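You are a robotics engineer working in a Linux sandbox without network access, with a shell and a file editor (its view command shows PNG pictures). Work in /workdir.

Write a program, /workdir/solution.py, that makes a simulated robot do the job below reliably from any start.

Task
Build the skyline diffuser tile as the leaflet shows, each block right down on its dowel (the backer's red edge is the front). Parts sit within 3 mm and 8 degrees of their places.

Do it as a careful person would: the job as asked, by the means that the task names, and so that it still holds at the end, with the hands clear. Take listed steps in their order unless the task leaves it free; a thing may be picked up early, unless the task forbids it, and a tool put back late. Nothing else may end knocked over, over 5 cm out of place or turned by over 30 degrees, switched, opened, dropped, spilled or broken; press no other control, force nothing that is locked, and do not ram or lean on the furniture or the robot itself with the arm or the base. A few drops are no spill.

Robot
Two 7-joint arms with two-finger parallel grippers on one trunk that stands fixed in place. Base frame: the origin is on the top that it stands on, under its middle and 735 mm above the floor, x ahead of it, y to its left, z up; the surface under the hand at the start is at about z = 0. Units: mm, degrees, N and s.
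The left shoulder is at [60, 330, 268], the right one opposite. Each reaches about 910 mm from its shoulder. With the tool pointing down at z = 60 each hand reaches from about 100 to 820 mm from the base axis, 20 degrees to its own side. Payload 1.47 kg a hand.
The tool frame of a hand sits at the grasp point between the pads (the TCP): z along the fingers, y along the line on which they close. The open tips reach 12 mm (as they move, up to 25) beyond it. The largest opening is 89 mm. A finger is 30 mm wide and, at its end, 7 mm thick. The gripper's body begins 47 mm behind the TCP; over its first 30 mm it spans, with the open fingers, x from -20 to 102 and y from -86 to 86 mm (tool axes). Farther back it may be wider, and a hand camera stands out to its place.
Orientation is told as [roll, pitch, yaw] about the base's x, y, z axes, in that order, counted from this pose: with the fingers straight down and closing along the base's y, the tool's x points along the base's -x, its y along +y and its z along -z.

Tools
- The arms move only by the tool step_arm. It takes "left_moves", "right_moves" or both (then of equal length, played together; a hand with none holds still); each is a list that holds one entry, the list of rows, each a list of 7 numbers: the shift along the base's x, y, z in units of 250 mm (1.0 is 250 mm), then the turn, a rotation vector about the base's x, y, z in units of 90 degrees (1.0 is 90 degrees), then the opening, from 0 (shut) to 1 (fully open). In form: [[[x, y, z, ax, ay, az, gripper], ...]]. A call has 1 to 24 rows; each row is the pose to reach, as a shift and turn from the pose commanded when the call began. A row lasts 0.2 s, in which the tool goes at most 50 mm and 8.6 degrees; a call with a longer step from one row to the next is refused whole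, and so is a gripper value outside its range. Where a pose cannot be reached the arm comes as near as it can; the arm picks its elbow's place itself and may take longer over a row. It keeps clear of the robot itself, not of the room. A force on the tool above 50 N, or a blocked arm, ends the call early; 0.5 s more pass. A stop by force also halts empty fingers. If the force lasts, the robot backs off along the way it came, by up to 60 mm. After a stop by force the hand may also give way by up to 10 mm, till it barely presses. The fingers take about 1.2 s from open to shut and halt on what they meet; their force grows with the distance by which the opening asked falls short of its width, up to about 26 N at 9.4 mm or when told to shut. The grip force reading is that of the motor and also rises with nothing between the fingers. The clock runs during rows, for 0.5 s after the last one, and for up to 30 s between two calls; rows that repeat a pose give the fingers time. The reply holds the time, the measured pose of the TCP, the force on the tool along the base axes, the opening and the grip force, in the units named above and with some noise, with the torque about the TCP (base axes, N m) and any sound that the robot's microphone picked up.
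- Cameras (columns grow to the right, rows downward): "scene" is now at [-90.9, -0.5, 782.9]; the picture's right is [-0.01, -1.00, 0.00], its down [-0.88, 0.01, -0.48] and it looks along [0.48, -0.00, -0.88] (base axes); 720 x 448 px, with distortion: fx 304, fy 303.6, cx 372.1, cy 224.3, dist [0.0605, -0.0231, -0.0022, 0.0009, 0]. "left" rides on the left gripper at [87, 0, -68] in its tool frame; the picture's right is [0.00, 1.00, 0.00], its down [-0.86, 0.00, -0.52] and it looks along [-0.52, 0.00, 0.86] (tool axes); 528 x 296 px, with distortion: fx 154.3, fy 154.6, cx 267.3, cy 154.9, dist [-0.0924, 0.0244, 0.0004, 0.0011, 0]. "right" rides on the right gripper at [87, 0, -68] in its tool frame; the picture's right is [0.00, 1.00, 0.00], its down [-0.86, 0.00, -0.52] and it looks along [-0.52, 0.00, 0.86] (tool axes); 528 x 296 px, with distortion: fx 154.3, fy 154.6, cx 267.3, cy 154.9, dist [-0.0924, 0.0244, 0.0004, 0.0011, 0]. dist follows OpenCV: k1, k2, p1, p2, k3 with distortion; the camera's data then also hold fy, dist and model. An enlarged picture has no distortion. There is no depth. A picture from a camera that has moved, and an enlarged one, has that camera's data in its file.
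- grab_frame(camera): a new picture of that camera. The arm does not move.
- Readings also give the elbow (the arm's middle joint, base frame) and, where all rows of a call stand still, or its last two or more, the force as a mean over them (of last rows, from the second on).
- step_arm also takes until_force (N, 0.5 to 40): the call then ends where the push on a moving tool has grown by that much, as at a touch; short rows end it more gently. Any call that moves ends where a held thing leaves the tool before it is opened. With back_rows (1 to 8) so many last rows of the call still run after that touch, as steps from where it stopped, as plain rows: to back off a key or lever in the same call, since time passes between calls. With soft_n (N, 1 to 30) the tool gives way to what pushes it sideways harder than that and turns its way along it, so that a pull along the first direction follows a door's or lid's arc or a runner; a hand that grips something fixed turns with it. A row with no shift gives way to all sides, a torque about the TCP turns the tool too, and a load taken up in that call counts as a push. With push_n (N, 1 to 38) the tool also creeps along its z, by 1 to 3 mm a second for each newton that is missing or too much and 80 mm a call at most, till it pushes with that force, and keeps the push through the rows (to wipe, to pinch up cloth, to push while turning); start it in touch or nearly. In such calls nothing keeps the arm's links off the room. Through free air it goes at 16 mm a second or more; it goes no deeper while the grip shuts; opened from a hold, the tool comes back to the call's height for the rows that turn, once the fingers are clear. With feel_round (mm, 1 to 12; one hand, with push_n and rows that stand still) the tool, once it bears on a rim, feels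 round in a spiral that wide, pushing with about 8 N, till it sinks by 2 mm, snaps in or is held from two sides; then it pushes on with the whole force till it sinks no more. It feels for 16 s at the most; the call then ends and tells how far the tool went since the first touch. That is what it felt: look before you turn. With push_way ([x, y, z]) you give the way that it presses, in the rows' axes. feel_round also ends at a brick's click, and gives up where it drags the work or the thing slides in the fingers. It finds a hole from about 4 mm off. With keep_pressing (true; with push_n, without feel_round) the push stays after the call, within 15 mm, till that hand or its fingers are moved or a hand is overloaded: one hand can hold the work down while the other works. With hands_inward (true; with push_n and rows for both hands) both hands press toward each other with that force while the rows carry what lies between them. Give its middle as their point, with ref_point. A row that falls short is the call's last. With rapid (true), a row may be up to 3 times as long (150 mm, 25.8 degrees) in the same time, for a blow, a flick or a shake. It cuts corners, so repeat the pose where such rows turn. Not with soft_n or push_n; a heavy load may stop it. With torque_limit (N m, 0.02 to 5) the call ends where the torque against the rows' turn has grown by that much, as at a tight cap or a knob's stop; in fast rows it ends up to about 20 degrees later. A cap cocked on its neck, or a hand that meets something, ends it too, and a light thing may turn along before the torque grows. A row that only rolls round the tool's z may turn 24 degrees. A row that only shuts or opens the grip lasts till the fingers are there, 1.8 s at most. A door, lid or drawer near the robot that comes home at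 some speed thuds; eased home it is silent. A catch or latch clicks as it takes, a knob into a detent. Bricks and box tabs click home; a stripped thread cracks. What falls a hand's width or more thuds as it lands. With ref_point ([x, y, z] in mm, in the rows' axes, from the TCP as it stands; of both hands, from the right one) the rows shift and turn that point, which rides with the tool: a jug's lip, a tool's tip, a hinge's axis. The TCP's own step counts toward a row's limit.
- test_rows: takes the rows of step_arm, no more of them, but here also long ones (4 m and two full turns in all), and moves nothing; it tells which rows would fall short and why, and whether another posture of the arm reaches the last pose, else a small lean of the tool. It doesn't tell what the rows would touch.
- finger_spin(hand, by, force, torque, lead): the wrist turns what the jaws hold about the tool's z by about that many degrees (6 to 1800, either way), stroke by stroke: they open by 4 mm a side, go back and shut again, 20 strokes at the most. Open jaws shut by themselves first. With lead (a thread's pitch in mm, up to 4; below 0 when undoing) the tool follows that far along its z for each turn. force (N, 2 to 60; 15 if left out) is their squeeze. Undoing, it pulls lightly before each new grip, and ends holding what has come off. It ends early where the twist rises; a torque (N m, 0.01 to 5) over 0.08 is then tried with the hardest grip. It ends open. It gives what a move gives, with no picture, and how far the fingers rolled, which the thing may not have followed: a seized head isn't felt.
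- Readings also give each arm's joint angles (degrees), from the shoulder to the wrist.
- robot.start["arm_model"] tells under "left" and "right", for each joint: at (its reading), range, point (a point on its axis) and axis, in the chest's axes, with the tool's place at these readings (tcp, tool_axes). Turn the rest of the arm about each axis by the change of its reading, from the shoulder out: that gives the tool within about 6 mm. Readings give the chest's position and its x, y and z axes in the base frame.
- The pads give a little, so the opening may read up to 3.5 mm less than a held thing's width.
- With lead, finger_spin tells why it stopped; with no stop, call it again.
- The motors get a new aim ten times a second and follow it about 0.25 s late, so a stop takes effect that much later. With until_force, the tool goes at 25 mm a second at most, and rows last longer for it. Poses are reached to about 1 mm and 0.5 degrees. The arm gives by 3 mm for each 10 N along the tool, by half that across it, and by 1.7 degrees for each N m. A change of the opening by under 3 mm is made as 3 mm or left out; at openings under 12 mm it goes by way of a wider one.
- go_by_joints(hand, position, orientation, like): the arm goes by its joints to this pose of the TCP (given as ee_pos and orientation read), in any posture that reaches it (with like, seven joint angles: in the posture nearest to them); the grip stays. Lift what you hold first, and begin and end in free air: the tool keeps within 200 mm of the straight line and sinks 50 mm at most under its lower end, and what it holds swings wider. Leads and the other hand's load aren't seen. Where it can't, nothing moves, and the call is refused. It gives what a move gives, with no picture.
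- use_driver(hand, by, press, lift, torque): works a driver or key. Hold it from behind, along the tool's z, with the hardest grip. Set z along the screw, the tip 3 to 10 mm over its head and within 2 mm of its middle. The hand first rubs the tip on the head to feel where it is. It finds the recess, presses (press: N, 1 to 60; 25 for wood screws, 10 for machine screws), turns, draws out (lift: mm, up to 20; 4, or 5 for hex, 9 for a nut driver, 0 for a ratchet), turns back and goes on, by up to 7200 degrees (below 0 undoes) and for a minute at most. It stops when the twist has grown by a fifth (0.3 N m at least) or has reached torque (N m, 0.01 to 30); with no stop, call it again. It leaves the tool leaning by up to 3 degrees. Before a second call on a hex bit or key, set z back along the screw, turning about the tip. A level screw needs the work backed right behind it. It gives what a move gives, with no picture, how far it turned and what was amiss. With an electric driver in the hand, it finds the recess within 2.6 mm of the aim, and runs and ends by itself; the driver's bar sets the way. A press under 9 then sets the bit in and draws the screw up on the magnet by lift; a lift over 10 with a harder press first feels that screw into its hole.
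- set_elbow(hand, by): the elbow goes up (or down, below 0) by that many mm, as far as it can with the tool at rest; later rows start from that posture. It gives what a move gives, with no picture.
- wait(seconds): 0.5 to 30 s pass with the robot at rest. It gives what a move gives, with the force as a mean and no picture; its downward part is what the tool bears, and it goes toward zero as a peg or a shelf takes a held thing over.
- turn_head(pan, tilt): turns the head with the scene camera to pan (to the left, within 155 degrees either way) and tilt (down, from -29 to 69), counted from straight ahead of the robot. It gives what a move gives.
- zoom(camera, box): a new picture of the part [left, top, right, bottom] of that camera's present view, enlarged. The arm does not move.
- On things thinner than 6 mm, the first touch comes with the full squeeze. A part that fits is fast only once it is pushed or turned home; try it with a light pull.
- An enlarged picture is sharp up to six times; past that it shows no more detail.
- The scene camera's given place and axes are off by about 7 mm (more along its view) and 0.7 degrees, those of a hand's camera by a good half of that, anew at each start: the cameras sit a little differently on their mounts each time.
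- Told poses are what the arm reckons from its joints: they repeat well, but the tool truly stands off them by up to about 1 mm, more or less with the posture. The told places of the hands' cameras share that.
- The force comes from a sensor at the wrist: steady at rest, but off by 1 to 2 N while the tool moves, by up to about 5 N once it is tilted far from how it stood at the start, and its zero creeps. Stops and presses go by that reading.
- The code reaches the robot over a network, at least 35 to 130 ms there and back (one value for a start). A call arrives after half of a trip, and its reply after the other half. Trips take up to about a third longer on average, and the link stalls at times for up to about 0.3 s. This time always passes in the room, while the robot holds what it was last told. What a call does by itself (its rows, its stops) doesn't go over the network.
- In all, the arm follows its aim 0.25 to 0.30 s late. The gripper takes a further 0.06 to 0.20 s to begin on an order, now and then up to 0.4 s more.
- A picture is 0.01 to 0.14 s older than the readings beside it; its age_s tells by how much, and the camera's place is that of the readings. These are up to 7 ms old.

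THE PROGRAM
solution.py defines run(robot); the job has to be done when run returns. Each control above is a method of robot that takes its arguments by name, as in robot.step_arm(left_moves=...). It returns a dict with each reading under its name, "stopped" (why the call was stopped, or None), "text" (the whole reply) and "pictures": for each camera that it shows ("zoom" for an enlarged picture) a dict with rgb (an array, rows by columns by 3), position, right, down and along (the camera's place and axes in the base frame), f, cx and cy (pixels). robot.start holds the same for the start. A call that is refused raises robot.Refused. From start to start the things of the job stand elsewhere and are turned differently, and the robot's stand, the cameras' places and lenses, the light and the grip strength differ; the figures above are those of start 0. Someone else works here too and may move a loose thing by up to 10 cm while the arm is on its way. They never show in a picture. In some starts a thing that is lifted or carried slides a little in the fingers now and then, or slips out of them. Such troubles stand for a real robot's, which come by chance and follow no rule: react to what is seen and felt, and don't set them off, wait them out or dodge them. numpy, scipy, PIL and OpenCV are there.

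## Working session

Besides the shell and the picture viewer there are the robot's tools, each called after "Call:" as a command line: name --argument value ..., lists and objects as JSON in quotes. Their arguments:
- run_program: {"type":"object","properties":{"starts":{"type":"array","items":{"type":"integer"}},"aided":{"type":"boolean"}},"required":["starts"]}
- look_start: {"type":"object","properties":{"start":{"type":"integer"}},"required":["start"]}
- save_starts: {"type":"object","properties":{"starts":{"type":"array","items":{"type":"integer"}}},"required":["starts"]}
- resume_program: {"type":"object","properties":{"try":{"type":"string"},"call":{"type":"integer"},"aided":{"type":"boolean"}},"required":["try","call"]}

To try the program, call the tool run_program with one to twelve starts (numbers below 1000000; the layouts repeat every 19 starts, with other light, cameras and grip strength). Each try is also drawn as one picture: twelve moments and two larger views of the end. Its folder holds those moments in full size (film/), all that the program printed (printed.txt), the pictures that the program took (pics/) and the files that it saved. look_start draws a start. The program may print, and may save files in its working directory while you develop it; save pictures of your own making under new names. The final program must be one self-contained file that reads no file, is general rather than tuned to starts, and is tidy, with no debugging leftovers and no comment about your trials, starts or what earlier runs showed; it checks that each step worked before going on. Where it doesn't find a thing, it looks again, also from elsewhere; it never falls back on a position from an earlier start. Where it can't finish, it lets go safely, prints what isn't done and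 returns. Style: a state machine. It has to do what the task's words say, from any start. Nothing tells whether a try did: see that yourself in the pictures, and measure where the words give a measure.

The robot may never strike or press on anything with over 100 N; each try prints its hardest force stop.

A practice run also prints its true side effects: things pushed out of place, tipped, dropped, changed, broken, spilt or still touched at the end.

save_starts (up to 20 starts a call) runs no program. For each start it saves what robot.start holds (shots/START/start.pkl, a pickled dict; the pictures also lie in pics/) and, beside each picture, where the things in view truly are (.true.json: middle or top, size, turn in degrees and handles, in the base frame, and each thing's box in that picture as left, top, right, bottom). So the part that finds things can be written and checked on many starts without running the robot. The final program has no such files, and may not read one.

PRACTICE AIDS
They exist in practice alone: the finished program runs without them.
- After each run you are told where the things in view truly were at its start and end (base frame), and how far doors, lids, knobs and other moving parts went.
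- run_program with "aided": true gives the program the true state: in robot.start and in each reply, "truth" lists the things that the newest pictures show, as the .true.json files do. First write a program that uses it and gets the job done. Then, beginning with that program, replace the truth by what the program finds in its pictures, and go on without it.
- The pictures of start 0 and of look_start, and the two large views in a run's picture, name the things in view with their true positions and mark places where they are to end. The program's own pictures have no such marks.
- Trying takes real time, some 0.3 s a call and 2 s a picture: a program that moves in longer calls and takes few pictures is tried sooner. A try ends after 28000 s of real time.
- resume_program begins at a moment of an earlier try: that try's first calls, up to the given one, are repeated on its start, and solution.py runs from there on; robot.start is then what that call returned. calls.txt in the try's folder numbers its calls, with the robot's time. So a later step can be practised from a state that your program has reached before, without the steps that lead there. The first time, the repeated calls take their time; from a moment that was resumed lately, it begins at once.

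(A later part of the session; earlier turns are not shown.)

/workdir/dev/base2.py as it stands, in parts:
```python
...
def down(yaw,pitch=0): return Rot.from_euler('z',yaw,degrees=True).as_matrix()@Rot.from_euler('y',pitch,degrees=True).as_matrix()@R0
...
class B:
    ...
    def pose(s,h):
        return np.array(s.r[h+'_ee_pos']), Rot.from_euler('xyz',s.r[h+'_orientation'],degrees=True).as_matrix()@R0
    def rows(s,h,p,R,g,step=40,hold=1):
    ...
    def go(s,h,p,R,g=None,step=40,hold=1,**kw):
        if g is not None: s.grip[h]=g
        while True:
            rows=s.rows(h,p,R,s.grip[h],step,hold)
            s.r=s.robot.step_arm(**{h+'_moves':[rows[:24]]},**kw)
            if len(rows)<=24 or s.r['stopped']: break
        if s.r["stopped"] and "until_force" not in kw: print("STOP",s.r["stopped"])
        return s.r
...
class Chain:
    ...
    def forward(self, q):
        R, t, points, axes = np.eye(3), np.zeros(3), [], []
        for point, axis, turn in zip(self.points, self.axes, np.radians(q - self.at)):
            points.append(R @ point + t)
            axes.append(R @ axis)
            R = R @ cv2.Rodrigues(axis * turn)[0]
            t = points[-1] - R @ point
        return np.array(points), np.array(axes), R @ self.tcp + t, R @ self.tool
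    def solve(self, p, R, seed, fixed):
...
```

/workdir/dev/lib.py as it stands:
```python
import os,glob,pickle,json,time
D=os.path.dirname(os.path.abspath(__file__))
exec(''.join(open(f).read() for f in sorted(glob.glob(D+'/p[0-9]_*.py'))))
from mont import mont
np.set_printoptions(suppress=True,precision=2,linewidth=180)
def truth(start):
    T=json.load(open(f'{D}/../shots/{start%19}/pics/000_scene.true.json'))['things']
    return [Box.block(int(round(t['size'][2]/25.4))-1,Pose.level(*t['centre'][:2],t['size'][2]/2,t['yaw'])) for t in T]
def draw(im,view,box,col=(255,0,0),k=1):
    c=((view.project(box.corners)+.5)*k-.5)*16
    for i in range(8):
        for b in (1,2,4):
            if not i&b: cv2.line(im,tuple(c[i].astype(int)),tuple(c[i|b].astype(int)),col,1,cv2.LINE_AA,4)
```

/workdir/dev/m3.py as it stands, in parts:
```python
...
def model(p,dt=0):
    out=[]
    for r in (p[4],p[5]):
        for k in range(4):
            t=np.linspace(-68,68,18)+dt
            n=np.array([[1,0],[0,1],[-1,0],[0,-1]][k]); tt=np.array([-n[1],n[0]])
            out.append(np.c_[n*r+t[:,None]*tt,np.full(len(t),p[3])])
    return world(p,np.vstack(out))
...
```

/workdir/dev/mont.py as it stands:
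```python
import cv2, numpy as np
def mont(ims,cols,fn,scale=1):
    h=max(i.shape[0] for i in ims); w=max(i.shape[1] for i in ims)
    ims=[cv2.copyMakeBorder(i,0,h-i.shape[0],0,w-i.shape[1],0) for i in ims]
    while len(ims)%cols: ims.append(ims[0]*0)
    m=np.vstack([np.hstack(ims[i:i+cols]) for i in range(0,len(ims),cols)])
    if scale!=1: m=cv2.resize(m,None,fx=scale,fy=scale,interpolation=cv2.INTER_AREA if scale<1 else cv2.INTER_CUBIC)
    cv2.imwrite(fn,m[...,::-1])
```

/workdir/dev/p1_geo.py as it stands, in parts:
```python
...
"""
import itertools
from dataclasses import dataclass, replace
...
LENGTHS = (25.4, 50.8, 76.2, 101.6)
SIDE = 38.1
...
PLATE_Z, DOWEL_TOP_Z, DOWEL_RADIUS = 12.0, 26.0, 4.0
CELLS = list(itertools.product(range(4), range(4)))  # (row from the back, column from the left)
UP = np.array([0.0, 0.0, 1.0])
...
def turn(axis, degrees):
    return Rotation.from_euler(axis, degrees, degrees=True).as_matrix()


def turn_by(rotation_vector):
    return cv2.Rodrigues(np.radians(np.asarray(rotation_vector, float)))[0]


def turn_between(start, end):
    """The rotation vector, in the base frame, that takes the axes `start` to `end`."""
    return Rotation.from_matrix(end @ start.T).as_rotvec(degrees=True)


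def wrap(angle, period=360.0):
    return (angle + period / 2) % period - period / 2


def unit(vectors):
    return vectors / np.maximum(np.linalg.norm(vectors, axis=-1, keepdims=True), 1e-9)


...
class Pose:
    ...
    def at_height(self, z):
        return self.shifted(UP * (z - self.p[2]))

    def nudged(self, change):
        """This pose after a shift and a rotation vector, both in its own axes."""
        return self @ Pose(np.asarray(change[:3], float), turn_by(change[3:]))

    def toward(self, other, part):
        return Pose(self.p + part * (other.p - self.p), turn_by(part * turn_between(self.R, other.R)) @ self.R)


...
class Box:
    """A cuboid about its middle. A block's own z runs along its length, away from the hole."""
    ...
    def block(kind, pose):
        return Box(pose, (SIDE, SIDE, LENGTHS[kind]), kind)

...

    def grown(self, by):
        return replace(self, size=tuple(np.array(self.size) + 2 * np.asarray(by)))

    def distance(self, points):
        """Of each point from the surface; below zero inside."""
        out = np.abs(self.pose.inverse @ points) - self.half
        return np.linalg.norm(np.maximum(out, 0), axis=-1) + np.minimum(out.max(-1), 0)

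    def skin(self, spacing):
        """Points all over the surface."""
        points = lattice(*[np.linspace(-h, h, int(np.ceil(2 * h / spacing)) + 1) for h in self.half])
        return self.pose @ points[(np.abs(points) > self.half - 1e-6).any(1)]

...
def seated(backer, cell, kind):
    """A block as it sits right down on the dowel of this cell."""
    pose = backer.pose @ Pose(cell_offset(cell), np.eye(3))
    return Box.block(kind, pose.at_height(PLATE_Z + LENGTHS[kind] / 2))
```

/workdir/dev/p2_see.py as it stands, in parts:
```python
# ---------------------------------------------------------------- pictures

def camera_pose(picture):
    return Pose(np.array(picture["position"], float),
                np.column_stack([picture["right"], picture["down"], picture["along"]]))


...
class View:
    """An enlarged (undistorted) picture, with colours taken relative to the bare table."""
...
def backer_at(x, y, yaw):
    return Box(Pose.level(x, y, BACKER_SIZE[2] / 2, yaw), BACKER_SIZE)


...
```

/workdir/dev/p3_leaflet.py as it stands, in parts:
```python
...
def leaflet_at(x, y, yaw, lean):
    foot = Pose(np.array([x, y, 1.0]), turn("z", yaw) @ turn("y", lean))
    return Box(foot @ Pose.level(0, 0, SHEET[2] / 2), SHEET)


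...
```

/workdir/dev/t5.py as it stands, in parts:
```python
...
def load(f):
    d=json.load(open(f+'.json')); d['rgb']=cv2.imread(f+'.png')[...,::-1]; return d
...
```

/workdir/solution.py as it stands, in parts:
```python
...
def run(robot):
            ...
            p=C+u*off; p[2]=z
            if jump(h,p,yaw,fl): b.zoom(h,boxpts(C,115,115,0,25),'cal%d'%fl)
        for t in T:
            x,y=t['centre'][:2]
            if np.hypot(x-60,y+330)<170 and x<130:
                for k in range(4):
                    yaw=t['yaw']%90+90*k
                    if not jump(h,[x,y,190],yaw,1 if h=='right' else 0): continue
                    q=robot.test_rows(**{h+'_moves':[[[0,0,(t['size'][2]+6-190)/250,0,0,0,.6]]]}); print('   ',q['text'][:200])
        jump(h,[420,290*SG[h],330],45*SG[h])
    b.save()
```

View /tmp/a.png

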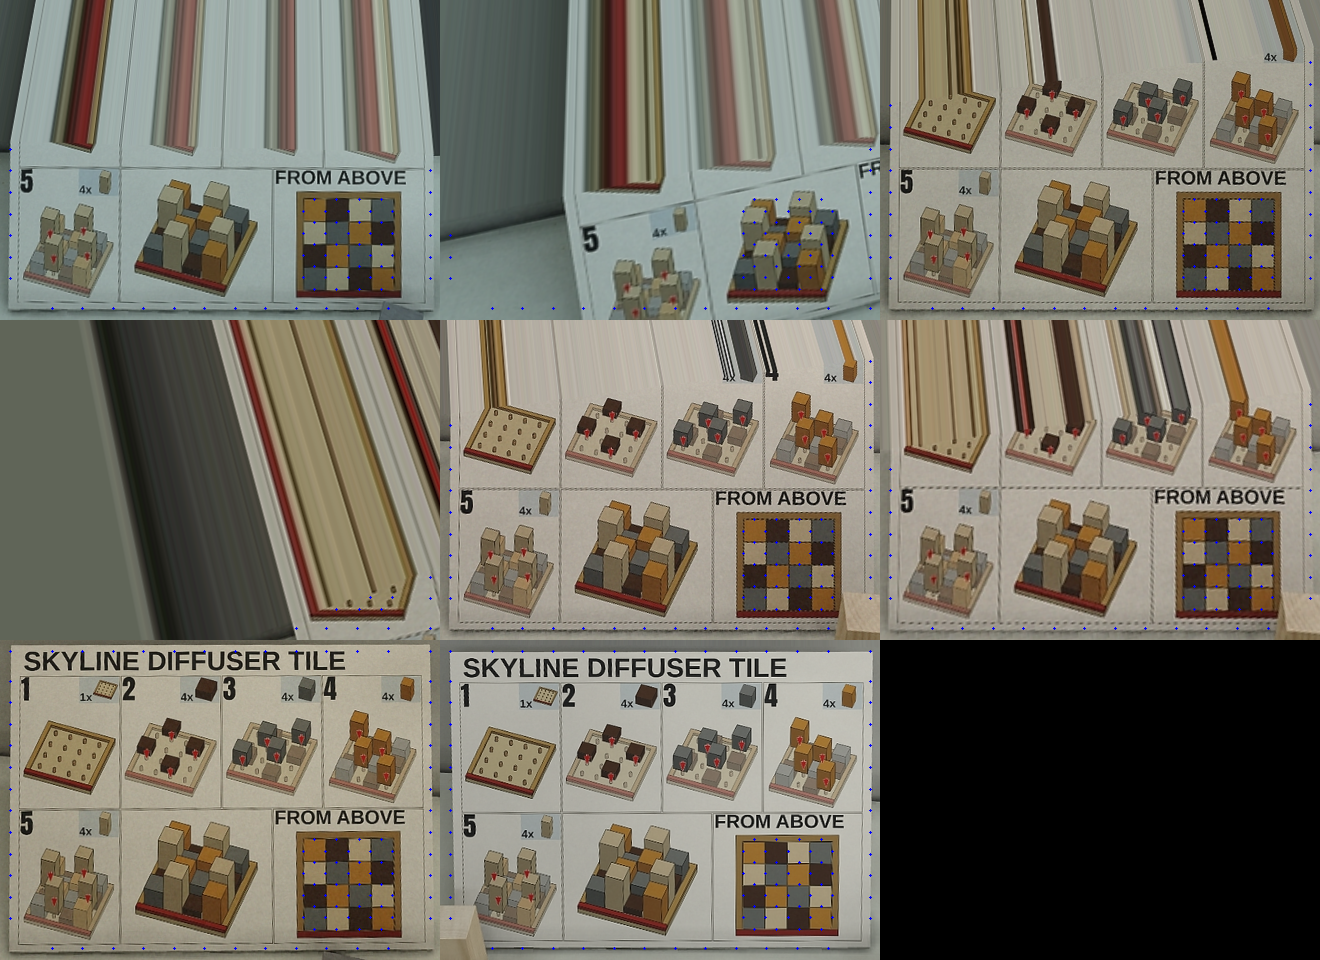

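```bash
cd /workdir/dev; cat > /tmp/k.py <<'EOF'
import sys; sys.path.insert(0,'/workdir/dev')
import numpy as np,pickle
from base2 import Chain,down
np.set_printoptions(suppress=True,linewidth=200,precision=0)
s=pickle.load(open('/workdir/shots/0/start.pkl','rb'))
print(s['arm_model']['right'])
ch=Chain(s['arm_model']['left'],np.array(s['chest position']))
for z in (35,110,200,250):
  for r,lean in ((215,0),(230,0),(260,0),(300,0),(690,0),(105,-30),(105,-45),(135,-20),(135,-30),(180,-15),(180,15)):
    q=ch.solve(np.array([60+r,330,z]),down(0,-lean),[0,0,0,130,0,50,-180],2)
    if q is None: print(z,r,lean,None); continue
    P=ch.forward(q)[0]
    print(z,r,lean,q,'elbow',P[3],'wrist',P[4],P[6])
EOF
python3 /tmp/k.py; cat ../runs/007_start29/printed.txt | cut -c1-260 | head -60; cat ../runs/007_start29/calls.txt | head -20
```

```text
{'at': [66.25, -12.46, -36.59, 120.04, -7.82, 70.19, -146.93], 'range': [[-175.0, 175.0], [-116.0, 118.0], [-175.0, 175.0], [-3.0, 181.0], [-175.0, 175.0], [-95.0, 178.0], [-175.0, 175.0]], 'point': [[60.0, -330.0, 0.0], [60.0, -330.0, 0.0], [34.5, -387.9, 286.1], [79.8, -362.8, 295.2], [377.6, -182.1, 251.4], [377.6, -182.1, 251.4], [441.4, -140.7, 154.4]], 'axis': [[0.0, 0.0, 1.0], [-0.9153, 0.4027, 0.0], [-0.0869, -0.1975, 0.9765], [-0.5005, 0.8561, 0.1286], [0.7892, 0.5122, -0.3388], [-0.5443, 0.8389, 0.0006], [-0.0002, 0.0005, -1.0]], 'slides': [False, False, False, False, False, False, False], 'tcp': [441.3, -140.6, 4.6], 'tool_axes': [[-1.0, 0.0017, 0.0002], [0.0017, 1.0, 0.0005], [-0.0002, 0.0005, -1.0]]}
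35 215 0 [  -0.  -26.    0.  180.    0.   26. -180.] elbow [-22. 330. 554.] wrist [199. 330. 282.] [275. 330. 185.]
35 230 0 [  -0.  -22.    0.  177.    0.   25. -180.] elbow [ -1. 330. 560.] wrist [214. 330. 282.] [290. 330. 185.]
35 260 0 [  -0.  -15.    0.  171.    0.   24. -180.] elbow [ 36. 330. 565.] wrist [244. 330. 282.] [320. 330. 185.]
35 300 0 [  -0.   -7.    0.  164.   -0.   23. -180.] elbow [ 77. 330. 565.] wrist [284. 330. 282.] [360. 330. 185.]
35 690 0 [  -0.   58.    0.   61.   -0.   61. -180.] elbow [336. 330. 379.] wrist [674. 330. 282.] [750. 330. 185.]
35 105 -30 [  -0.  -21.    0.  175.    0.   56. -180.] elbow [  3. 330. 560.] wrist [223. 330. 287.] [240. 330. 165.]
35 105 -45 [  -0.   -2.    0.  163.   -0.   64. -180.] elbow [103. 330. 563.] wrist [286. 330. 263.] [271. 330. 141.]
35 135 -20 [  -0.  -28.    0.  178.    0.   50. -180.] elbow [-29. 330. 552.] wrist [208. 330. 293.] [246. 330. 176.]
35 135 -30 [  -0.  -14.    0.  169.   -0.   55. -180.] elbow [ 39. 330. 565.] wrist [253. 330. 287.] [270. 330. 165.]
35 180 -15 [  -0.  -21.    0.  174.    0.   43. -180.] elbow [  3. 330. 560.] wrist [230. 330. 293.] [279. 330. 180.]
35 180 15 None
110 215 0 [  -0.  -47.    0.  175.    0.   52. -180.] elbow [-119.  330.  506.] wrist [199. 330. 357.] [275. 330. 260.]
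110 230 0 [  -0.  -42.    0.  173.    0.   49. -180.] elbow [-96. 330. 522.] wrist [214. 330. 357.] [290. 330. 260.]
110 260 0 [  -0.  -33.    0.  167.    0.   45. -180.] elbow [-53. 330. 544.] wrist [244. 330. 357.] [320. 330. 260.]
110 300 0 [  -0.  -22.    0.  160.    0.   42. -180.] elbow [ -3. 330. 559.] wrist [284. 330. 357.] [360. 330. 260.]
110 690 0 [  -0.   53.    0.   57.   -0.   70. -180.] elbow [326. 330. 402.] wrist [674. 330. 357.] [750. 330. 260.]
110 105 -30 [  -0.  -40.    0.  171.    0.   79. -180.] elbow [-87. 330. 527.] wrist [222. 330. 361.] [240. 330. 239.]
110 105 -45 [  -0.  -19.    0.  161.   -0.   83. -180.] elbow [ 16. 330. 563.] wrist [286. 330. 338.] [271. 330. 216.]
110 135 -20 [  -0.  -46.    0.  172.    0.   73. -180.] elbow [-113.  330.  511.] wrist [208. 330. 368.] [246. 330. 251.]
110 135 -30 [  -0.  -31.    0.  165.    0.   75. -180.] elbow [-46. 330. 546.] wrist [253. 330. 362.] [270. 330. 240.]
110 180 -15 [  -0.  -38.    0.  169.    0.   65. -180.] elbow [-81. 330. 531.] wrist [230. 330. 368.] [279. 330. 255.]
110 180 15 [  -0. -106.    0.  194.    0.   77. -180.] elbow [-236.  330.  237.] wrist [103. 330. 329.] [201. 330. 255.]
200 215 0 [  -0.  -55.    0.  163.    0.   72. -180.] elbow [-151.  330.  479.] wrist [199. 330. 447.] [275. 330. 350.]
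200 230 0 [  -0.  -51.    0.  161.    0.   69. -180.] elbow [-134.  330.  494.] wrist [214. 330. 447.] [290. 330. 350.]
200 260 0 [  -0.  -43.    0.  157.    0.   65. -180.] elbow [-99. 330. 520.] wrist [244. 330. 447.] [320. 330. 350.]
200 300 0 [  -0.  -33.    0.  151.    0.   61. -180.] elbow [-54. 330. 543.] wrist [284. 330. 447.] [360. 330. 350.]
200 690 0 [  -0.   53.    0.   42.   -0.   84. -180.] elbow [326. 330. 402.] wrist [674. 330. 447.] [750. 330. 350.]
200 105 -30 [  -0.  -49.    0.  159.    0.   99. -180.] elbow [-125.  330.  502.] wrist [223. 330. 452.] [240. 330. 330.]
200 105 -45 [  -0.  -31.    0.  153.   -0.  102. -180.] elbow [-45. 330. 547.] wrist [286. 330. 428.] [271. 330. 306.]
200 135 -20 [  -0.  -53.    0.  160.    0.   92. -180.] elbow [-142.  330.  487.] wrist [208. 330. 458.] [246. 330. 341.]
200 135 -30 [  -0.  -41.    0.  155.    0.   95. -180.] elbow [-91. 330. 525.] wrist [253. 330. 452.] [270. 330. 330.]
200 180 -15 [  -0.  -47.    0.  158.    0.   84. -180.] elbow [-117.  330.  508.] wrist [230. 330. 458.] [279. 330. 345.]
200 180 15 [  -0.  -91.    0.  177.    0.   79. -180.] elbow [-234.  330.  318.] wrist [103. 330. 419.] [201. 330. 345.]
250 215 0 [  -0.  -55.    0.  155.    0.   80. -180.] elbow [-152.  330.  478.] wrist [199. 330. 497.] [275. 330. 400.]
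250 230 0 [  -0.  -52.    0.  153.    0.   78. -180.] elbow [-137.  330.  491.] wrist [214. 330. 497.] [290. 330. 400.]
250 260 0 [  -0.  -44.    0.  150.    0.   74. -180.] elbow [-107.  330.  515.] wrist [244. 330. 497.] [320. 330. 400.]
250 300 0 [  -0.  -35.    0.  144.    0.   70. -180.] elbow [-65. 330. 539.] wrist [284. 330. 497.] [360. 330. 400.]
250 690 0 None
250 105 -30 [  -0.  -49.    0.  152.    0.  108. -180.] elbow [-129.  330.  499.] wrist [223. 330. 502.] [240. 330. 380.]
250 105 -45 [  -0.  -34.    0.  147.   -0.  112. -180.] elbow [-60. 330. 541.] wrist [286. 330. 478.] [271. 330. 356.]
250 135 -20 [  -0.  -53.    0.  152.    0.  101. -180.] elbow [-142.  330.  487.] wrist [208. 330. 508.] [246. 330. 391.]
250 135 -30 [  -0.  -42.    0.  148.    0.  104. -180.] elbow [-98. 330. 521.] wrist [253. 330. 502.] [270. 330. 380.]
250 180 -15 [  -0.  -47.    0.  150.    0.   93. -180.] elbow [-121.  330.  505.] wrist [230. 330. 508.] [279. 330. 395.]
250 180 15 [  -0.  -85.    0.  167.    0.   82. -180.] elbow [-227.  330.  348.] wrist [103. 330. 469.] [201. 330. 395.]
left [420 290 330] 45 0 dt 2.5 [   6  -22    0  122    0   80 -128] [   7  -22    0  122    0   80 -128] [ -5 339 558] [-0.4  0.5 -0.3]  : [-7.8, 62.7]
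right [ 420 -290  330] -45 0 dt 2.7 [   6  -22    0  122    0   80 -128] [   7  -22    0  122    0   80 -128] [  -4 -339  558] [-0.1  0.6 -0.4]  : [-7.8, 62.7]
left [399 -81 160] 0 0 dt 1.7 [  50   15    0  108    0   55 -129] [  48   16    2  108    0   56 -128] [145 230 535] [-0.1 -0.7 -0.2]  : [-7.8, 62.7]
left [344 -26 160] 90 0 dt 2.6 [ 51   2   0 126   0  51 -38] [ 52   2  -1 126   0  51 -38] [ 98 281 558] [-0.1 -0.1  0.4]  : [-7.8, 62.7]
left [289 -81 160] 180 0 dt 2.7 [ 60   4   0 123   0  52  60] [ 58   4   2 123   0  52  61] [ 98 264 555] [-0.1  0.2  0.4]  : [-7.8, 62.7]
left [344 -26 230] 90 0 dt 2.8 [ 51  -2   0 119   0  62 -38] [ 50  -2   0 119   0  63 -39] [ 84 300 563] [0.6 0.5 0.4]  : [-7.8, 62.7]
left [399 -81 200] 0 1 dt 4.2 [ 43  51  19  47 165 -83  57] [ 41  51  24  48 161 -83  59] [239 142 412] [-0.4  0.   0.3]  : [-7.8, 62.7]
left [399 -81 200] 0 -1 dt 8.2 [  57   51  -19   47 -165  -83   43] [  59   51  -23   47 -161  -83   41] [211 119 413] [0.3 0.2 0.1]  : [-7.8, 62.7]
left [399 -81 200] 0 0 dt 4.6 [  50   13    0  104    0   61 -129] [  48   13    2  105    0   61 -129] [137 240 541] [-0.1  0.  -0.1]  : [-7.8, 62.7]
REF left [115.0, -241.0, 190] 16.0 0 it found no way there; nothing moved
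REF left [115.0, -241.0, 190] 106.0 0 it found no way there; nothing moved
REF left [115.0, -241.0, 190] 196.0 0 it found no way there; nothing moved
REF left [115.0, -241.0, 190] 286.0 0 it found no way there; nothing moved
REF left [126.0, -177.0, 190] 9.0 0 it found no way there; nothing moved
REF left [126.0, -177.0, 190] 99.0 0 it found no way there; nothing moved
REF left [126.0, -177.0, 190] 189.0 0 it found no way there; nothing moved
REF left [126.0, -177.0, 190] 279.0 0 it found no way there; nothing moved
left [420 290 330] 45 0 dt 2.7 [   6  -22    0  122    0   80 -128] [   7  -22    0  122    0   80 -128] [ -4 339 559] [ 0.8 -1.1  0.3]  : [-7.8, 62.7]
right [399 -81 160] 0 0 dt 2.1 [  36   -4    0  133    0   50 -143] [  34   -4    1  133    0   50 -143] [  84 -312  564] [ 0.6 -0.8  0.1]  : [-7.8, 62.7]
right [ 344 -136  160] -90 0 dt 2.5 [ 34 -19   0 148   0  50 -55] [ 32 -19   1 148   0  50 -56] [  19 -354  561] [ 0.1 -0.9 -0.1]  : [-7.8, 62.7]
right [289 -81 160] -180 0 dt 3.0 [ 47 -20   0 149   0  51  47] [ 45 -20   2 149   0  51  46] [  20 -366  561] [ 0.2 -0.7  0.2]  : [-7.8, 62.7]
right [ 344 -136  230] -90 0 dt 3.6 [ 34 -24   0 140   0  64 -55] [ 34 -24   0 140   0  64 -56] [  -1 -372  556] [-0.4 -0.6 -0.5]  : [-7.8, 62.7]
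right [399 -81 200] 0 1 dt 4.1 [ 10  24  35  94 165 -65  49] [ 11  24  34  94 165 -65  49] [ 210 -270  517] [-0.   0.6  0. ]  : [-7.8, 62.7]
right [399 -81 200] 0 -1 dt 7.2 [  62   24  -35   94 -165  -65   22] [  60   23  -32   94 -165  -65   23] [ 163 -207  517] [ 0.2 -0.1 -0.5]  : [-7.8, 62.7]
right [399 -81 200] 0 0 dt 4.0 [  36   -7    0  129    0   57 -143] [  36   -7    0  129    0   57 -143] [  70 -320  564] [-0.2  0.3 -0.2]  : [-7.8, 62.7]
REF right [115.0, -241.0, 190] 16.0 1 it found no way there; nothing moved
REF right [115.0, -241.0, 190] 106.0 1 it found no way there; nothing moved
REF right [115.0, -241.0, 190] 196.0 1 it found no way there; nothing moved
REF right [115.0, -241.0, 190] 286.0 1 it found no way there; nothing moved
right [ 126 -177  190] 9 1 dt 5.5 [105 -32 -24 150 165 -60  82] [111 -34 -28 150 162 -61  87] [ 129 -438  537] [-0.3 -0.2 -0.3]  : [-7.8, 62.7]
    every row is in reach
right [ 126 -177  190] 99 1 dt 2.7 [105 -32 -24 150 165 -60  -7] [103 -31 -23 150 166 -60  -9] [ 105 -434  543] [-0.2  0.1 -0.3]  : [-7.8, 62.7]
    every row is in reach
right [ 126 -177  190] 189 1 dt 2.5 [105 -32 -24 150 165 -60 -97] [105 -32 -24 150 165 -60 -97] [ 111 -435  542] [-0.1 -0.1 -0.6]  : [-7.8, 62.7]
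    every row is in reach
right [ 126 -177  190] 279 1 dt 6.0 [105 -32 -24 150 165 -60 172] [ 99 -30 -21 150 167 -59 168] [  96 -433  544] [ 0.1  0.1 -0.1]  : [-7.8, 62.7]
    every row is in reach
right [ 420 -290  330] -45 0 dt 6.6 [   6  -22    0  122    0   80 -128] [   8  -22   -1  122    0   80 -128] [  -3 -340  557] [0.2 0.  0.6]  : [-7.8, 62.7]
1 2.5 s go_by_joints
2 5.2 s go_by_joints
3 5.2 s zoom
4 5.2 s zoom
5 5.3 s zoom
6 6.9 s go_by_joints
7 6.9 s zoom
8 9.5 s go_by_joints
9 9.5 s zoom
10 12.2 s go_by_joints
11 12.2 s zoom
12 15.0 s go_by_joints
13 15.0 s zoom
14 19.2 s go_by_joints
15 19.2 s zoom
16 27.4 s go_by_joints
17 27.4 s zoom
18 32.0 s go_by_joints
19 32.0 s zoom
20 34.7 s go_by_joints
```

```bash
cd /workdir/dev; cat > p4_arm.py <<'EOF'


# ---------------------------------------------------------------- the robot

DOWN = np.diag([-1.0, 1.0, -1.0])  # the tool's axes at orientation zero
FINGERTIP = 24.5  # beyond the TCP, at a block's width
FULL_OPENING = 89.0


def tool_down(x, y, z, yaw):
    return Pose(np.array([x, y, z], float), turn("z", yaw) @ DOWN)


def box_between(low, high):
    return Box(Pose(np.add(low, high) / 2, np.eye(3)), tuple(np.abs(np.subtract(high, low))))


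def fingers(opening):
    tip, half = np.interp(opening, (SIDE, 55, FULL_OPENING), (FINGERTIP, 22.3, 12)), opening / 2
    return [box_between((-x, side * inner, tip - low), (x, side * (half + thick), tip - high)) for side in (1, -1)
            for x, inner, thick, low, high in ((15, half, 7, 0, 9), (16, half, 14, 9, 40),
                                               (20, 0, 35, 40, 56), (20, 0, 52, 56, 72))]


@functools.lru_cache
def hand_points(opening):
    """Points all over the fingers, the gripper's body, its camera and the wrist, in the tool frame."""
    body = [box_between((-38, -86, -80), (38, 86, -47)), box_between((38, -21, -110), (102, 21, -46)),
            box_between((-50, -50, -280), (50, 50, -80))]
    return np.vstack([part.skin(5) for part in fingers(opening)] + [part.skin(13) for part in body])


def zoom_box(picture, camera, points):
    """The part of a camera's full picture that holds these points."""
    local = camera.inverse @ points
    flat = np.clip(local[:, :2] / np.maximum(local[:, 2:], 1.0), -2, 2)
    radius = (flat ** 2).sum(1, keepdims=True)
    k1, k2 = picture["dist"][:2]
    pixels = [picture["cx"], picture["cy"]] + picture["f"] * flat * np.clip(1 + k1 * radius + k2 * radius ** 2, 0.8, 1.2)
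    size = np.array(picture["rgb"].shape[1::-1])
    return [int(n) for n in (*np.clip(pixels.min(0), 0, size - 30), *np.clip(pixels.max(0), 30, size))]


class Link:
    """The robot together with its newest readings."""

    def __init__(self, robot):
        self.robot, self.start, self.readings = robot, robot.start, dict(robot.start)

    def call(self, control, **arguments):
        """The reply, or None if the call was refused."""
        try:
            reply = getattr(self.robot, control)(**arguments)
        except self.robot.Refused:
            return None
        self.readings.update(reply)
        return reply

    def zoom(self, name, camera, points):
        box = zoom_box(self.start["pictures"][name], camera, np.array(points, float))
        return self.robot.zoom(camera=name, box=box)["pictures"]["zoom"]


class Chain:
    """The kinematics of one arm."""

    def __init__(self, model, chest):
        self.at, self.limits = np.array(model["at"]), np.array(model["range"])
        self.points, self.axes = chest @ model["point"], unit(np.array(model["axis"])) @ chest.R.T
        self.tool = chest @ Pose(np.array(model["tcp"]), np.array(model["tool_axes"]).T)

    def forward(self, joints):
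        """A point on each joint's axis, the axes, and the tool's pose."""
        moved, points, axes = Pose(np.zeros(3), np.eye(3)), [], []
        for point, axis, angle in zip(self.points, self.axes, joints - self.at):
            points.append(moved @ point)
            axes.append(moved.R @ axis)
            R = moved.R @ turn_by(axis * angle)
            moved = Pose(points[-1] - R @ point, R)
        return np.array(points), np.array(axes), moved @ self.tool

    def solve(self, goal, seed):
        """Joint angles near the seed that reach the goal with the upper arm untwisted, or None."""
        joints, free = np.array(seed, float), [0, 1, 3, 4, 5, 6]
        for _ in range(25):
            points, axes, tool = self.forward(joints)
            miss = np.r_[goal.p - tool.p, 200 * cv2.Rodrigues(goal.R @ tool.R.T)[0].ravel()]
            if np.abs(miss).max() < 0.5:
                return joints
            slopes = np.vstack([np.cross(axes, tool.p - points).T, 200 * axes.T])[:, free]
            step = np.degrees(np.linalg.solve(slopes.T @ slopes + 25 * np.eye(6), slopes.T @ miss))
            joints[free] += step * min(1, 20 / np.abs(step).max())

    def slack(self, joints):
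        return np.minimum(joints - self.limits[:, 0], self.limits[:, 1] - joints).min()


class Arm:
    def __init__(self, link, name):
        self.link, self.name, self.side = link, name, 1 if name == "left" else -1
        start = link.start
        chest = Pose(np.array(start["chest position"]), np.array(start["chest axes"]).T)
        self.chain = Chain(start["arm_model"][name], chest)
        self.shoulder = self.chain.points[0]
        self.mount = self.pose.inverse @ camera_pose(start["pictures"][name])
        self.mount_error = np.zeros(6)
        self.opening = FULL_OPENING
        self.home = tool_down(self.shoulder[0] + 360, self.shoulder[1] - 40 * self.side, 330, 45 * self.side)

    def read(self, what):
        return np.array(self.link.readings[f"{self.name}_{what}"], float)

    @property
    def pose(self):
        return Pose(self.read("ee_pos"), turn("xyz", self.read("orientation")) @ DOWN)

    def posture(self, pose, near=None):
        """Joint angles for a pose, with the elbow up over the line from shoulder to wrist; None if out of reach."""
        out = pose @ [0, 0, -200] - self.shoulder
        swing = np.degrees(np.arctan2(-self.side * out[1], out[0]))
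        roll = wrap(180 + swing + self.side * Pose(pose.p, pose.R @ DOWN).yaw)
        joints = self.chain.solve(pose, [swing, 0, 0, 130, 0, 50, roll] if near is None else near)
        if joints is not None and self.chain.slack(joints) > 3:
            return joints

    def travel(self, pose):
        """Go to a pose high over the table by the joints; tells whether the hand got there."""
        joints = self.posture(pose)
        orientation = Rotation.from_matrix(pose.R @ DOWN).as_euler("xyz", degrees=True)
        reply = joints is not None and self.link.call(
            "go_by_joints", hand=self.name, position=pose.p.tolist(), orientation=orientation.tolist(),
            like=joints.tolist())
        return bool(reply) and self.is_at(pose)

    def is_at(self, pose, within=4.0, degrees=2.0):
        here = self.pose
        return np.linalg.norm(pose.p - here.p) < within and np.linalg.norm(turn_between(here.R, pose.R)) < degrees

    def rows(self, poses):
        here = self.pose
        rows = [[*(pose.p - here.p) / 250, *turn_between(here.R, pose.R) / 90, self.opening / FULL_OPENING]
                for pose in poses]
        return {f"{self.name}_moves": [np.array(rows).tolist()]}

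    def can_follow(self, poses):
        reply = self.link.call("test_rows", **self.rows(poses))
        return bool(reply) and "fall short" not in reply["text"]

    def move(self, *goals, step=30.0, **options):
        """Along straight lines through the goals; tells whether nothing stopped the hand."""
        poses = [self.pose]
        for goal in goals:
            start = poses[-1]
            size = max(np.linalg.norm(goal.p - start.p) / step, np.linalg.norm(turn_between(start.R, goal.R)) / 6)
            count = int(size) + 1
            poses += [start.toward(goal, (n + 1) / count) for n in range(count)]
        for first in range(1, len(poses), 23):
            part = poses[first:first + 23]
            reply = self.link.call("step_arm", **self.rows(part + part[-1:]), **options)
            if not reply or reply["stopped"] or not self.is_at(part[-1], within=8.0, degrees=4.0):
                return False
        return True

    def settle(self, goal):
        """Correct the hand's pose till it reads as the goal."""
        for _ in range(3):
            if self.is_at(goal, within=0.25, degrees=0.15) or not self.move(goal, step=10.0):
                break
        return self.is_at(goal, within=1.0, degrees=0.6)

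    def set_opening(self, opening):
        self.opening = opening
        self.link.call("step_arm", **self.rows([self.pose] * 2))

    @property
    def holds_block(self):
        return self.opening == 0 and abs(self.read("gripper_width") - SIDE) < 2.5

    def picture(self, points):
        return self.link.zoom(self.name, self.pose @ self.mount, points)

    def view(self, points):
        covers = [replace(part, pose=self.pose @ part.pose).grown(1.0)
                  for part in fingers(float(self.read("gripper_width")))]
        return View(self.picture(points), self.mount_error, covers)
EOF
sed -i 's/^import itertools/import functools\nimport itertools/' p1_geo.py
cat > p5_plan.py <<'EOF'


# ---------------------------------------------------------------- planning a pick and its placing

LOOK_Z = 200.0  # of the TCP while the hand looks at a block from above
TALLEST = PLATE_Z + max(LENGTHS)
TABLE = box_between((-500, -1500, -100), (1500, 1500, 0))
RELEASE_OPENING = SIDE + 7


@dataclass(frozen=True, eq=False)
class Grasp:
    pose: Pose  # of the tool in the block's axes
    opening: float
    cost: float


@functools.lru_cache
def grasps(kind):
    """Grips across the block near its upper end: upright or leaning, deep or shallow."""
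    found = []
    for yaw, lean, depth, opening in itertools.product((0, 90, 180, 270), (0, 15, -15, 30, -30, 45, -45),
                                                       (21, 14, 9), (52, 45)):
        if depth > LENGTHS[kind] - 8:
            continue
        R = turn("z", yaw) @ turn("y", lean) @ DOWN
        pads = UP * (LENGTHS[kind] / 2 - depth + 10)
        cost = abs(lean) / 5 + (21 - depth) / 5 + (52 - opening) / 5
        found.append(Grasp(Pose(pads - (FINGERTIP - 10) * R[:, 2], R), opening, cost))
    return sorted(found, key=lambda grasp: grasp.cost)


def clearance(points, obstacles, enough=12.0):
    """The least distance of the points from the obstacles, up to what is enough."""
    low, high = points.min(0) - enough, points.max(0) + enough
    for box in obstacles:
        corners = box.corners
        if (corners.min(0) < high).all() and (corners.max(0) > low).all():
            enough = min(enough, box.distance(points).min())
    return enough


def quarter_turns(block):
    return [replace(block, pose=block.pose.nudged([0, 0, 0, 0, 0, yaw])) for yaw in (0, 90, 180, 270)]


def along(poses, spacing):
    """Poses on the straight lines through the given ones."""
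    between = []
    for start, end in zip(poses, poses[1:]):
        size = max(np.linalg.norm(end.p - start.p), 3 * np.linalg.norm(turn_between(start.R, end.R)))
        between += [start.toward(end, part) for part in np.linspace(0, 1, int(size / spacing) + 2)[1:]]
    return between


def carry_route(arm, held, start, end, obstacles, joints):
    """Tool poses that lift the held block (in the tool frame), take it across and end over `end`, or None."""
    load = np.vstack([hand_points(SIDE)[::7], held.skin(20)])
    line = [start.toward(end, part) for part in np.linspace(0, 1, 9)]
    hang = max(pose.p[2] - (pose @ load)[:, 2].min() for pose in line)
    middle = start.toward(end, 0.5)
    corners = [[], [Pose(np.array([end.p[0], start.p[1], 0]), middle.R)], [Pose(np.array([start.p[0], end.p[1], 0]), middle.R)]]
    for corner in corners:
        route = [pose.at_height(TALLEST + 14 + hang) for pose in (start, *corner, end)]
        near = joints
        for pose in along([start, *route, end], 100):
            near = arm.posture(pose, near)
            if near is None:
                break
        else:
            if all(clearance(pose @ load, obstacles) > 8 for pose in along(route, 25)):
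                return route
EOF
python3 - <<'EOF'
import sys; sys.path.insert(0,'/workdir/dev')
from lib import *
print(len(hand_points(52)))
EOF
```

```text
3204
```

```bash
cd /workdir/dev; python3 - <<'EOF'
import re
s=open('p1_geo.py').read()
s=s.replace("""    @property
    def corners(self):""","""    @functools.cached_property
    def corners(self):""")
s=s.replace("""    def grown(self, by):""","""    def carried(self, frame):
        return replace(self, pose=frame @ self.pose)

    def grown(self, by):""")
open('p1_geo.py','w').write(s)
s=open('p4_arm.py').read()
s=s.replace("""        covers = [replace(part, pose=self.pose @ part.pose).grown(1.0)
                  for part in fingers(float(self.read("gripper_width")))]""","""        covers = [part.carried(self.pose).grown(1.0) for part in fingers(float(self.read("gripper_width")))]""")
open('p4_arm.py','w').write(s)
s=open('p5_plan.py').read()
s=s.replace("""    for yaw, lean, depth, opening in itertools.product((0, 90, 180, 270), (0, 15, -15, 30, -30, 45, -45),
                                                       (21, 14, 9), (52, 45)):""","""    for lean, depth, opening in itertools.product((0, 15, -15, 30, -30, 45, -45), (21, 14, 9), (52, 45)):""")
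s=s.replace("""R = turn("z", yaw) @ turn("y", lean) @ DOWN""","""R = turn("y", lean) @ DOWN""")
s+='''

@dataclass(frozen=True, eq=False)
class Move:
    """One block's way from where it is to its goal."""
    arm: Arm
    block: Box
    grasp: Grasp
    goal: Box
    cost: float

    @property
    def tool(self):
        return self.block.pose @ self.grasp.pose


def points_down(tool):
    return tool.R[2, 2] < -0.6 and abs(tool.R[2, 1]) < 0.5


def awkwardness(arm, tool, joints):
    """Grows as the hand or the elbow reaches out of the work area, and as the arm is stretched or wound up."""
    hand = tool @ hand_points(SIDE)[::7]
    elbow = arm.chain.forward(joints)[0][3]
    beyond = [np.abs(hand[:, 1]).max() - 430, hand[:, 0].max() - 560, 2 * (abs(elbow[1]) - 370),
              2 * (abs(joints[6]) - 150), 2 * (90 - joints[3]), -arm.side * tool.p[1] / 2]
    return np.maximum(beyond, 0).sum() / 15


def best_goal(arm, held, start, joints, goals, obstacles):
    """The goal that the held block (in the tool frame) is brought to most easily, its route and its cost."""
    ends = [(goal, goal.pose @ held.pose.inverse) for spot in goals for goal in quarter_turns(spot)]
    ends = [(np.linalg.norm(turn_between(start.R, end.R)) / 90 + np.linalg.norm(end.p - start.p) / 200, goal, end)
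            for goal, end in ends if points_down(end)]
    for cost, goal, end in sorted(ends, key=lambda entry: entry[0]):
        if clearance(end @ hand_points(RELEASE_OPENING), [TABLE, *obstacles]) > 1.5:
            route = carry_route(arm, held, start, end, obstacles, joints)
            if route:
                return goal, route, cost


def plan_move(arms, block, goals, obstacles, allowed=lambda arm, tool: True):
    """The easiest way of taking a block to one of the goals, or None."""
    best = None
    for grasp, turned in itertools.product(grasps(block.kind), quarter_turns(block)):
        tool = turned.pose @ grasp.pose
        if best and grasp.cost >= best.cost - 2:
            break
        if not points_down(tool):
            continue
        gap = clearance(tool @ hand_points(grasp.opening), obstacles)
        if gap < 3 or clearance(tool @ hand_points(SIDE), [TABLE]) < 3:
            continue
        for arm in arms:
            above = arm.posture(tool.at_height(LOOK_Z)) if allowed(arm, tool) else None
            joints = None if above is None else arm.posture(tool, above)
            if joints is None:
                continue
            cost = grasp.cost + (12 - gap) ** 2 / 12 + awkwardness(arm, tool, above)
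            if best and cost >= best.cost:
                continue
            found = best_goal(arm, replace(turned, pose=grasp.pose.inverse), tool, joints, goals, obstacles)
            if found and (not best or cost + found[2] < best.cost):
                best = Move(arm, turned, grasp, found[0], cost + found[2])
    return best
'''
open('p5_plan.py','w').write(s)
EOF
cat > t6.py <<'EOF'
from lib import *
class R: pass
import sys
for lay in range(19):
    r=R(); r.start=pickle.load(open(f'../shots/{lay}/start.pkl','rb')); link=Link(r); arms=[Arm(link,'left'),Arm(link,'right')]
    T=truth(lay); C=np.mean([t.pose.p for t in T],0)
    b=backer_at(C[0]+10,C[1],-6.5); lf=leaflet_at(C[0]+190,C[1]-20,-4,30)
    plan=dict(zip(CELLS,['BGOP'.index(c) for c in 'OBPGPGOBBOGPGPBO']))
    fixed=[b,lf,box_between((-55,-55,0),(55,55,800)),box_between((-10,260,0),(130,400,300)),box_between((-10,-260,0),(130,-400,300))]
    placed={}; out=[]; t0=time.time()
    for kind in range(4):
        for _ in range(4):
            cells=[c for c in CELLS if plan[c]==kind and c not in placed]; goals=[seated(b,c,kind) for c in cells]
            ms=[(plan_move(arms,t,goals,fixed+list(placed.values())+[o for o in T if o is not t]),t) for t in T if t.kind==kind]
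            ok=[m for m in ms if m[0]]
            if not ok:
                t=ms[0][1]; out.append(f'FAIL{kind}{t.pose.p[:2]}'); T.remove(t); continue
            m,t=min(ok,key=lambda m:m[0].cost); T.remove(t)
            c=min(cells,key=lambda c:np.linalg.norm(seated(b,c,kind).pose.p-m.goal.pose.p)); placed[c]=m.goal
            if m.cost>5: out.append(f'{m.arm.name[0]}k{kind}{t.pose.p[:2].round()} c{m.cost:.1f} g{m.grasp.cost:.1f} tilt{np.degrees(np.arccos(-m.tool.R[2,2])):.0f}')
    print(lay,round(time.time()-t0),out,flush=True)
EOF
python3 t6.py
```

```text
0 4 ['lk0[ 225. -135.] c6.9 g1.4 tilt0', 'rk0[265. 200.] c11.6 g1.4 tilt0', 'FAIL0[362. 203.]', 'rk1[ 235. -245.] c10.1 g4.4 tilt15', 'rk1[245. 271.] c11.9 g0.0 tilt0']
1 5 ['lk0[287. 176.] c6.4 g5.4 tilt15', 'rk0[ 247. -150.] c9.7 g5.4 tilt15', 'rk1[201. 132.] c5.1 g0.0 tilt0', 'lk1[ 203. -222.] c8.8 g0.0 tilt0', 'rk2[ 195. -341.] c9.6 g7.4 tilt30', 'lk3[562. 200.] c6.9 g0.0 tilt0']
2 4 ['rk0[ 325. -157.] c5.1 g2.4 tilt0', 'lk0[357. 166.] c5.2 g2.4 tilt0', 'lk0[ 184. -101.] c5.9 g1.4 tilt0', 'rk0[246. 216.] c10.0 g1.4 tilt0', 'lk1[ 205. -223.] c11.6 g3.0 tilt15', 'FAIL1[427. 170.]', 'rk2[ 223. -304.] c5.1 g3.0 tilt15']
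3 5 ['lk0[292. 166.] c6.6 g5.4 tilt15', 'lk0[ 260. -193.] c10.4 g2.4 tilt0', 'lk1[ 103. -159.] c6.8 g0.0 tilt0', 'rk2[ 249. -311.] c5.1 g3.0 tilt15', 'lk2[ 180. -140.] c5.9 g0.0 tilt0', 'lk3[589. 228.] c9.9 g0.0 tilt0']
4 4 ['lk0[ 254. -160.] c7.6 g1.4 tilt0', 'rk0[268. 152.] c7.6 g1.4 tilt0', 'lk1[193. 273.] c7.4 g6.0 tilt30', 'lk1[ 111. -159.] c8.0 g0.0 tilt0', 'rk2[ 236. -342.] c6.0 g3.0 tilt15']
5 3 ['lk0[307. 198.] c5.6 g1.4 tilt0', 'lk0[ 234. -147.] c7.5 g1.4 tilt0', 'rk0[ 305. -165.] c8.6 g2.4 tilt0', 'rk0[164. 165.] c8.7 g1.4 tilt0', 'rk1[ 276. -228.] c6.6 g0.0 tilt0', 'lk1[170. 242.] c9.3 g6.0 tilt30', 'rk2[ 197. -301.] c5.2 g3.0 tilt15']
6 6 ['lk0[ 207. -102.] c5.5 g1.4 tilt0', 'rk0[124. 143.] c7.1 g1.4 tilt0', 'lk0[ 278. -127.] c9.9 g2.4 tilt0', 'lk1[ 101. -151.] c6.5 g0.0 tilt0', 'rk1[140. 253.] c16.4 g6.0 tilt30', 'rk2[ 285. -188.] c5.8 g3.0 tilt15', 'rk2[ 179. -289.] c9.2 g7.4 tilt30', 'lk2[363. 454.] c9.2 g0.0 tilt0']
7 7 ['lk0[ 221. -133.] c6.9 g1.4 tilt0', 'lk0[250. 202.] c9.1 g5.4 tilt15', 'lk1[202. 284.] c7.6 g6.0 tilt30', 'lk1[ 193. -223.] c12.6 g2.4 tilt0', 'lk3[563. 295.] c7.7 g0.0 tilt0', 'lk3[574. 205.] c10.9 g2.4 tilt0']
8 6 ['rk0[ 294. -127.] c5.6 g1.4 tilt0', 'lk0[283. 158.] c6.2 g5.4 tilt15', 'lk0[ 168. -140.] c7.1 g1.4 tilt0', 'lk0[247. 229.] c9.1 g5.4 tilt15', 'lk1[447. 201.] c5.1 g2.4 tilt0', 'rk1[172. 195.] c7.8 g0.0 tilt0', 'rk2[ 217. -351.] c6.8 g3.0 tilt15']
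9 5 ['lk0[ 170. -175.] c9.1 g1.4 tilt0', 'lk0[ 67. -95.] c9.6 g5.4 tilt15', 'rk0[156. 226.] c16.8 g5.4 tilt15', 'FAIL0[293. 167.]', 'lk1[122. 167.] c11.2 g9.0 tilt45', 'FAIL1[  22. -185.]', 'lk2[255. 266.] c6.9 g5.4 tilt15', 'rk2[ 245. -342.] c7.3 g4.4 tilt15', 'rk2[ 216. -251.] c9.8 g5.4 tilt15']
10 5 ['lk0[378.  98.] c12.6 g9.8 tilt30', 'lk0[ 126. -177.] c22.3 g9.8 tilt30', 'FAIL0[ 386. -273.]', 'FAIL1[ 115. -241.]', 'rk2[ 301. -420.] c6.5 g1.4 tilt0', 'rk3[ 382. -466.] c8.0 g0.0 tilt0']
11 8 ['rk0[283. 158.] c7.7 g1.4 tilt0', 'rk0[ 291. -176.] c8.1 g5.4 tilt15', 'rk1[211. 166.] c6.5 g0.0 tilt0', 'lk1[ 189. -206.] c8.5 g0.0 tilt0', 'rk2[ 215. -352.] c8.1 g5.4 tilt15']
12 5 ['rk0[155.  89.] c5.4 g1.4 tilt0', 'rk0[ 315. -200.] c6.7 g2.4 tilt0', 'lk0[291. 155.] c6.8 g1.4 tilt0', 'lk0[ 219. -149.] c7.6 g1.4 tilt0', 'lk1[462. 195.] c7.8 g2.8 tilt0', 'lk1[219. 278.] c7.9 g6.0 tilt30', 'rk1[ 194. -266.] c15.9 g9.0 tilt45', 'rk2[ 377. -244.] c7.7 g3.8 tilt0', 'lk3[561. 177.] c10.5 g6.0 tilt30']
13 4 ['lk0[346. 181.] c5.1 g2.4 tilt0', 'lk0[282. 219.] c7.0 g5.4 tilt15', 'lk0[ 241. -182.] c9.3 g1.4 tilt0', 'rk1[217. 199.] c7.9 g0.0 tilt0', 'rk1[ 152. -245.] c23.1 g9.0 tilt45', 'lk3[560. 194.] c7.8 g0.0 tilt0']
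14 5 ['rk0[ 290. -133.] c7.5 g1.4 tilt0', 'lk0[268. 232.] c8.0 g5.4 tilt15', 'rk0[ 262. -208.] c9.5 g6.8 tilt15', 'lk1[174. 238.] c10.7 g9.0 tilt45', 'rk1[ 160. -208.] c11.8 g9.0 tilt45', 'lk3[544. 218.] c6.1 g0.0 tilt0']
15 4 ['rk0[170. 114.] c6.5 g1.4 tilt0', 'lk0[ 191. -129.] c7.0 g1.4 tilt0', 'rk0[ 269. -176.] c8.3 g5.4 tilt15', 'rk1[209. 187.] c7.0 g0.0 tilt0', 'lk1[510. 179.] c8.6 g2.4 tilt0', 'lk1[ 219. -255.] c10.8 g0.0 tilt0', 'lk2[260. 362.] c6.0 g3.0 tilt15', 'lk3[525. 244.] c5.4 g0.0 tilt0']
16 3 ['lk0[ 272. -131.] c6.7 g1.4 tilt0', 'lk0[140. -39.] c7.1 g3.8 tilt0', 'rk0[227. 195.] c9.0 g1.4 tilt0', 'lk0[299. 215.] c9.3 g2.4 tilt0', 'rk1[ 229. -265.] c6.0 g3.0 tilt15', 'lk1[248. 280.] c8.3 g5.4 tilt15', 'lk2[ 185. -139.] c5.8 g0.0 tilt0']
17 3 ['rk0[172.  84.] c5.8 g1.4 tilt0', 'lk1[ 189. -225.] c9.0 g0.0 tilt0', 'rk2[ 242. -333.] c8.8 g5.4 tilt15']
18 3 ['rk0[136. 107.] c6.1 g1.4 tilt0', 'lk0[ 134. -123.] c6.7 g1.4 tilt0', 'rk0[273. 154.] c7.7 g1.4 tilt0', 'lk0[ 233. -215.] c10.9 g2.4 tilt0', 'rk1[156. 218.] c11.6 g3.0 tilt15', 'lk1[ 187. -313.] c21.8 g5.4 tilt15']
```

```bash
cd /workdir/dev; cat > t7.py <<'EOF'
from lib import *
class R: pass
for lay,xy in [(0,(362,203)),(2,(427,170)),(9,(293,167)),(9,(22,-185)),(10,(386,-273)),(10,(115,-241))]:
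    r=R(); r.start=pickle.load(open(f'../shots/{lay}/start.pkl','rb')); link=Link(r); arms=[Arm(link,'left'),Arm(link,'right')]
    T=truth(lay); t=min(T,key=lambda t:np.linalg.norm(t.pose.p[:2]-xy))
    O=[o for o in T if o is not t and o.kind>=t.kind]
    print(lay,t.pose.p,round(t.pose.yaw),[(o.kind,(o.pose.p-t.pose.p)[:2].round().tolist(),round(o.pose.yaw%90)) for o in O if np.linalg.norm((o.pose.p-t.pose.p)[:2])<125])
    res=[]
    for g in grasps(t.kind):
        for q in quarter_turns(t):
            tool=q.pose@g.pose
            res.append((round(clearance(tool@hand_points(g.opening),O),1),round(g.cost,1),round(q.pose.yaw),round(np.degrees(np.arctan2(g.pose.R[0,2],-g.pose.R[2,2]))),g.opening,[a.posture(tool) is not None for a in arms]))
    if lay in(9,10) and xy[0]<130: res=[r for r in res if any(r[-1])]
    print(sorted(res,key=lambda r:-r[0])[:5])
EOF
python3 t7.py
```

```text
0 [362.  203.   12.5] -86 [(2, [-5.0, 64.0], 80), (0, [-97.0, -3.0], 52), (3, [101.0, 32.0], 70), (1, [64.0, -30.0], 2)]
[(np.float64(-3.3), 1.4, -86, 0, 52, [True, True]), (np.float64(-3.3), 1.4, 94, 0, 52, [True, True]), (np.float64(-3.3), 2.4, -86, 0, 52, [True, True]), (np.float64(-3.3), 2.4, 94, 0, 52, [True, True]), (np.float64(-3.3), 2.8, -86, 0, 45, [True, True])]
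2 [427.  170.   25.5] -92 [(2, [-56.0, 78.0], 16), (3, [88.0, -2.0], 80), (3, [27.0, 66.0], 62)]
[(np.float64(2.9), 9.0, -92, -45, 52, [True, True]), (np.float64(2.9), 9.0, 88, 45, 52, [True, True]), (np.float64(2.9), 10.4, -92, -45, 52, [True, True]), (np.float64(2.9), 10.4, 88, 45, 52, [True, True]), (np.float64(2.9), 11.4, -92, -45, 52, [True, True])]
9 [293.  167.   12.5] -96 [(2, [-38.0, 99.0], 79), (3, [41.0, 86.0], 82), (1, [61.0, -3.0], 4)]
[(np.float64(2.9), 3.8, 84, 0, 45, [True, True]), (np.float64(2.6), 6.8, -96, -15, 45, [True, True]), (np.float64(2.6), 6.8, 84, 15, 45, [True, True]), (np.float64(1.5), 9.8, -96, -30, 45, [True, True]), (np.float64(1.5), 9.8, 84, 30, 45, [True, True])]
9 [  22.  -185.    25.5] -100 []
[(12.0, 0.0, -10, 0, 52, [True, False]), (12.0, 0.0, 80, 0, 52, [True, False]), (12.0, 0.0, 170, 0, 52, [True, False]), (12.0, 1.4, -10, 0, 45, [True, False]), (12.0, 1.4, 80, 0, 45, [True, False])]
10 [ 386.  -273.    12.5] -69 [(3, [41.0, -66.0], 72), (2, [-70.0, -66.0], 34), (1, [67.0, 42.0], 63)]
[(np.float64(1.5), 5.4, 111, -15, 52, [True, True]), (np.float64(1.5), 5.4, -69, 15, 52, [True, True]), (np.float64(1.3), 6.8, 111, -15, 45, [True, True]), (np.float64(1.3), 6.8, -69, 15, 45, [True, True]), (np.float64(-0.4), 9.8, 111, -30, 45, [True, True])]
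10 [ 115.  -241.    25.5] -74 []
[(12.0, 0.0, -74, 0, 52, [True, False]), (12.0, 0.0, 16, 0, 52, [True, False]), (12.0, 0.0, 106, 0, 52, [True, False]), (12.0, 0.0, -164, 0, 52, [True, False]), (12.0, 1.4, -74, 0, 45, [True, False])]
```

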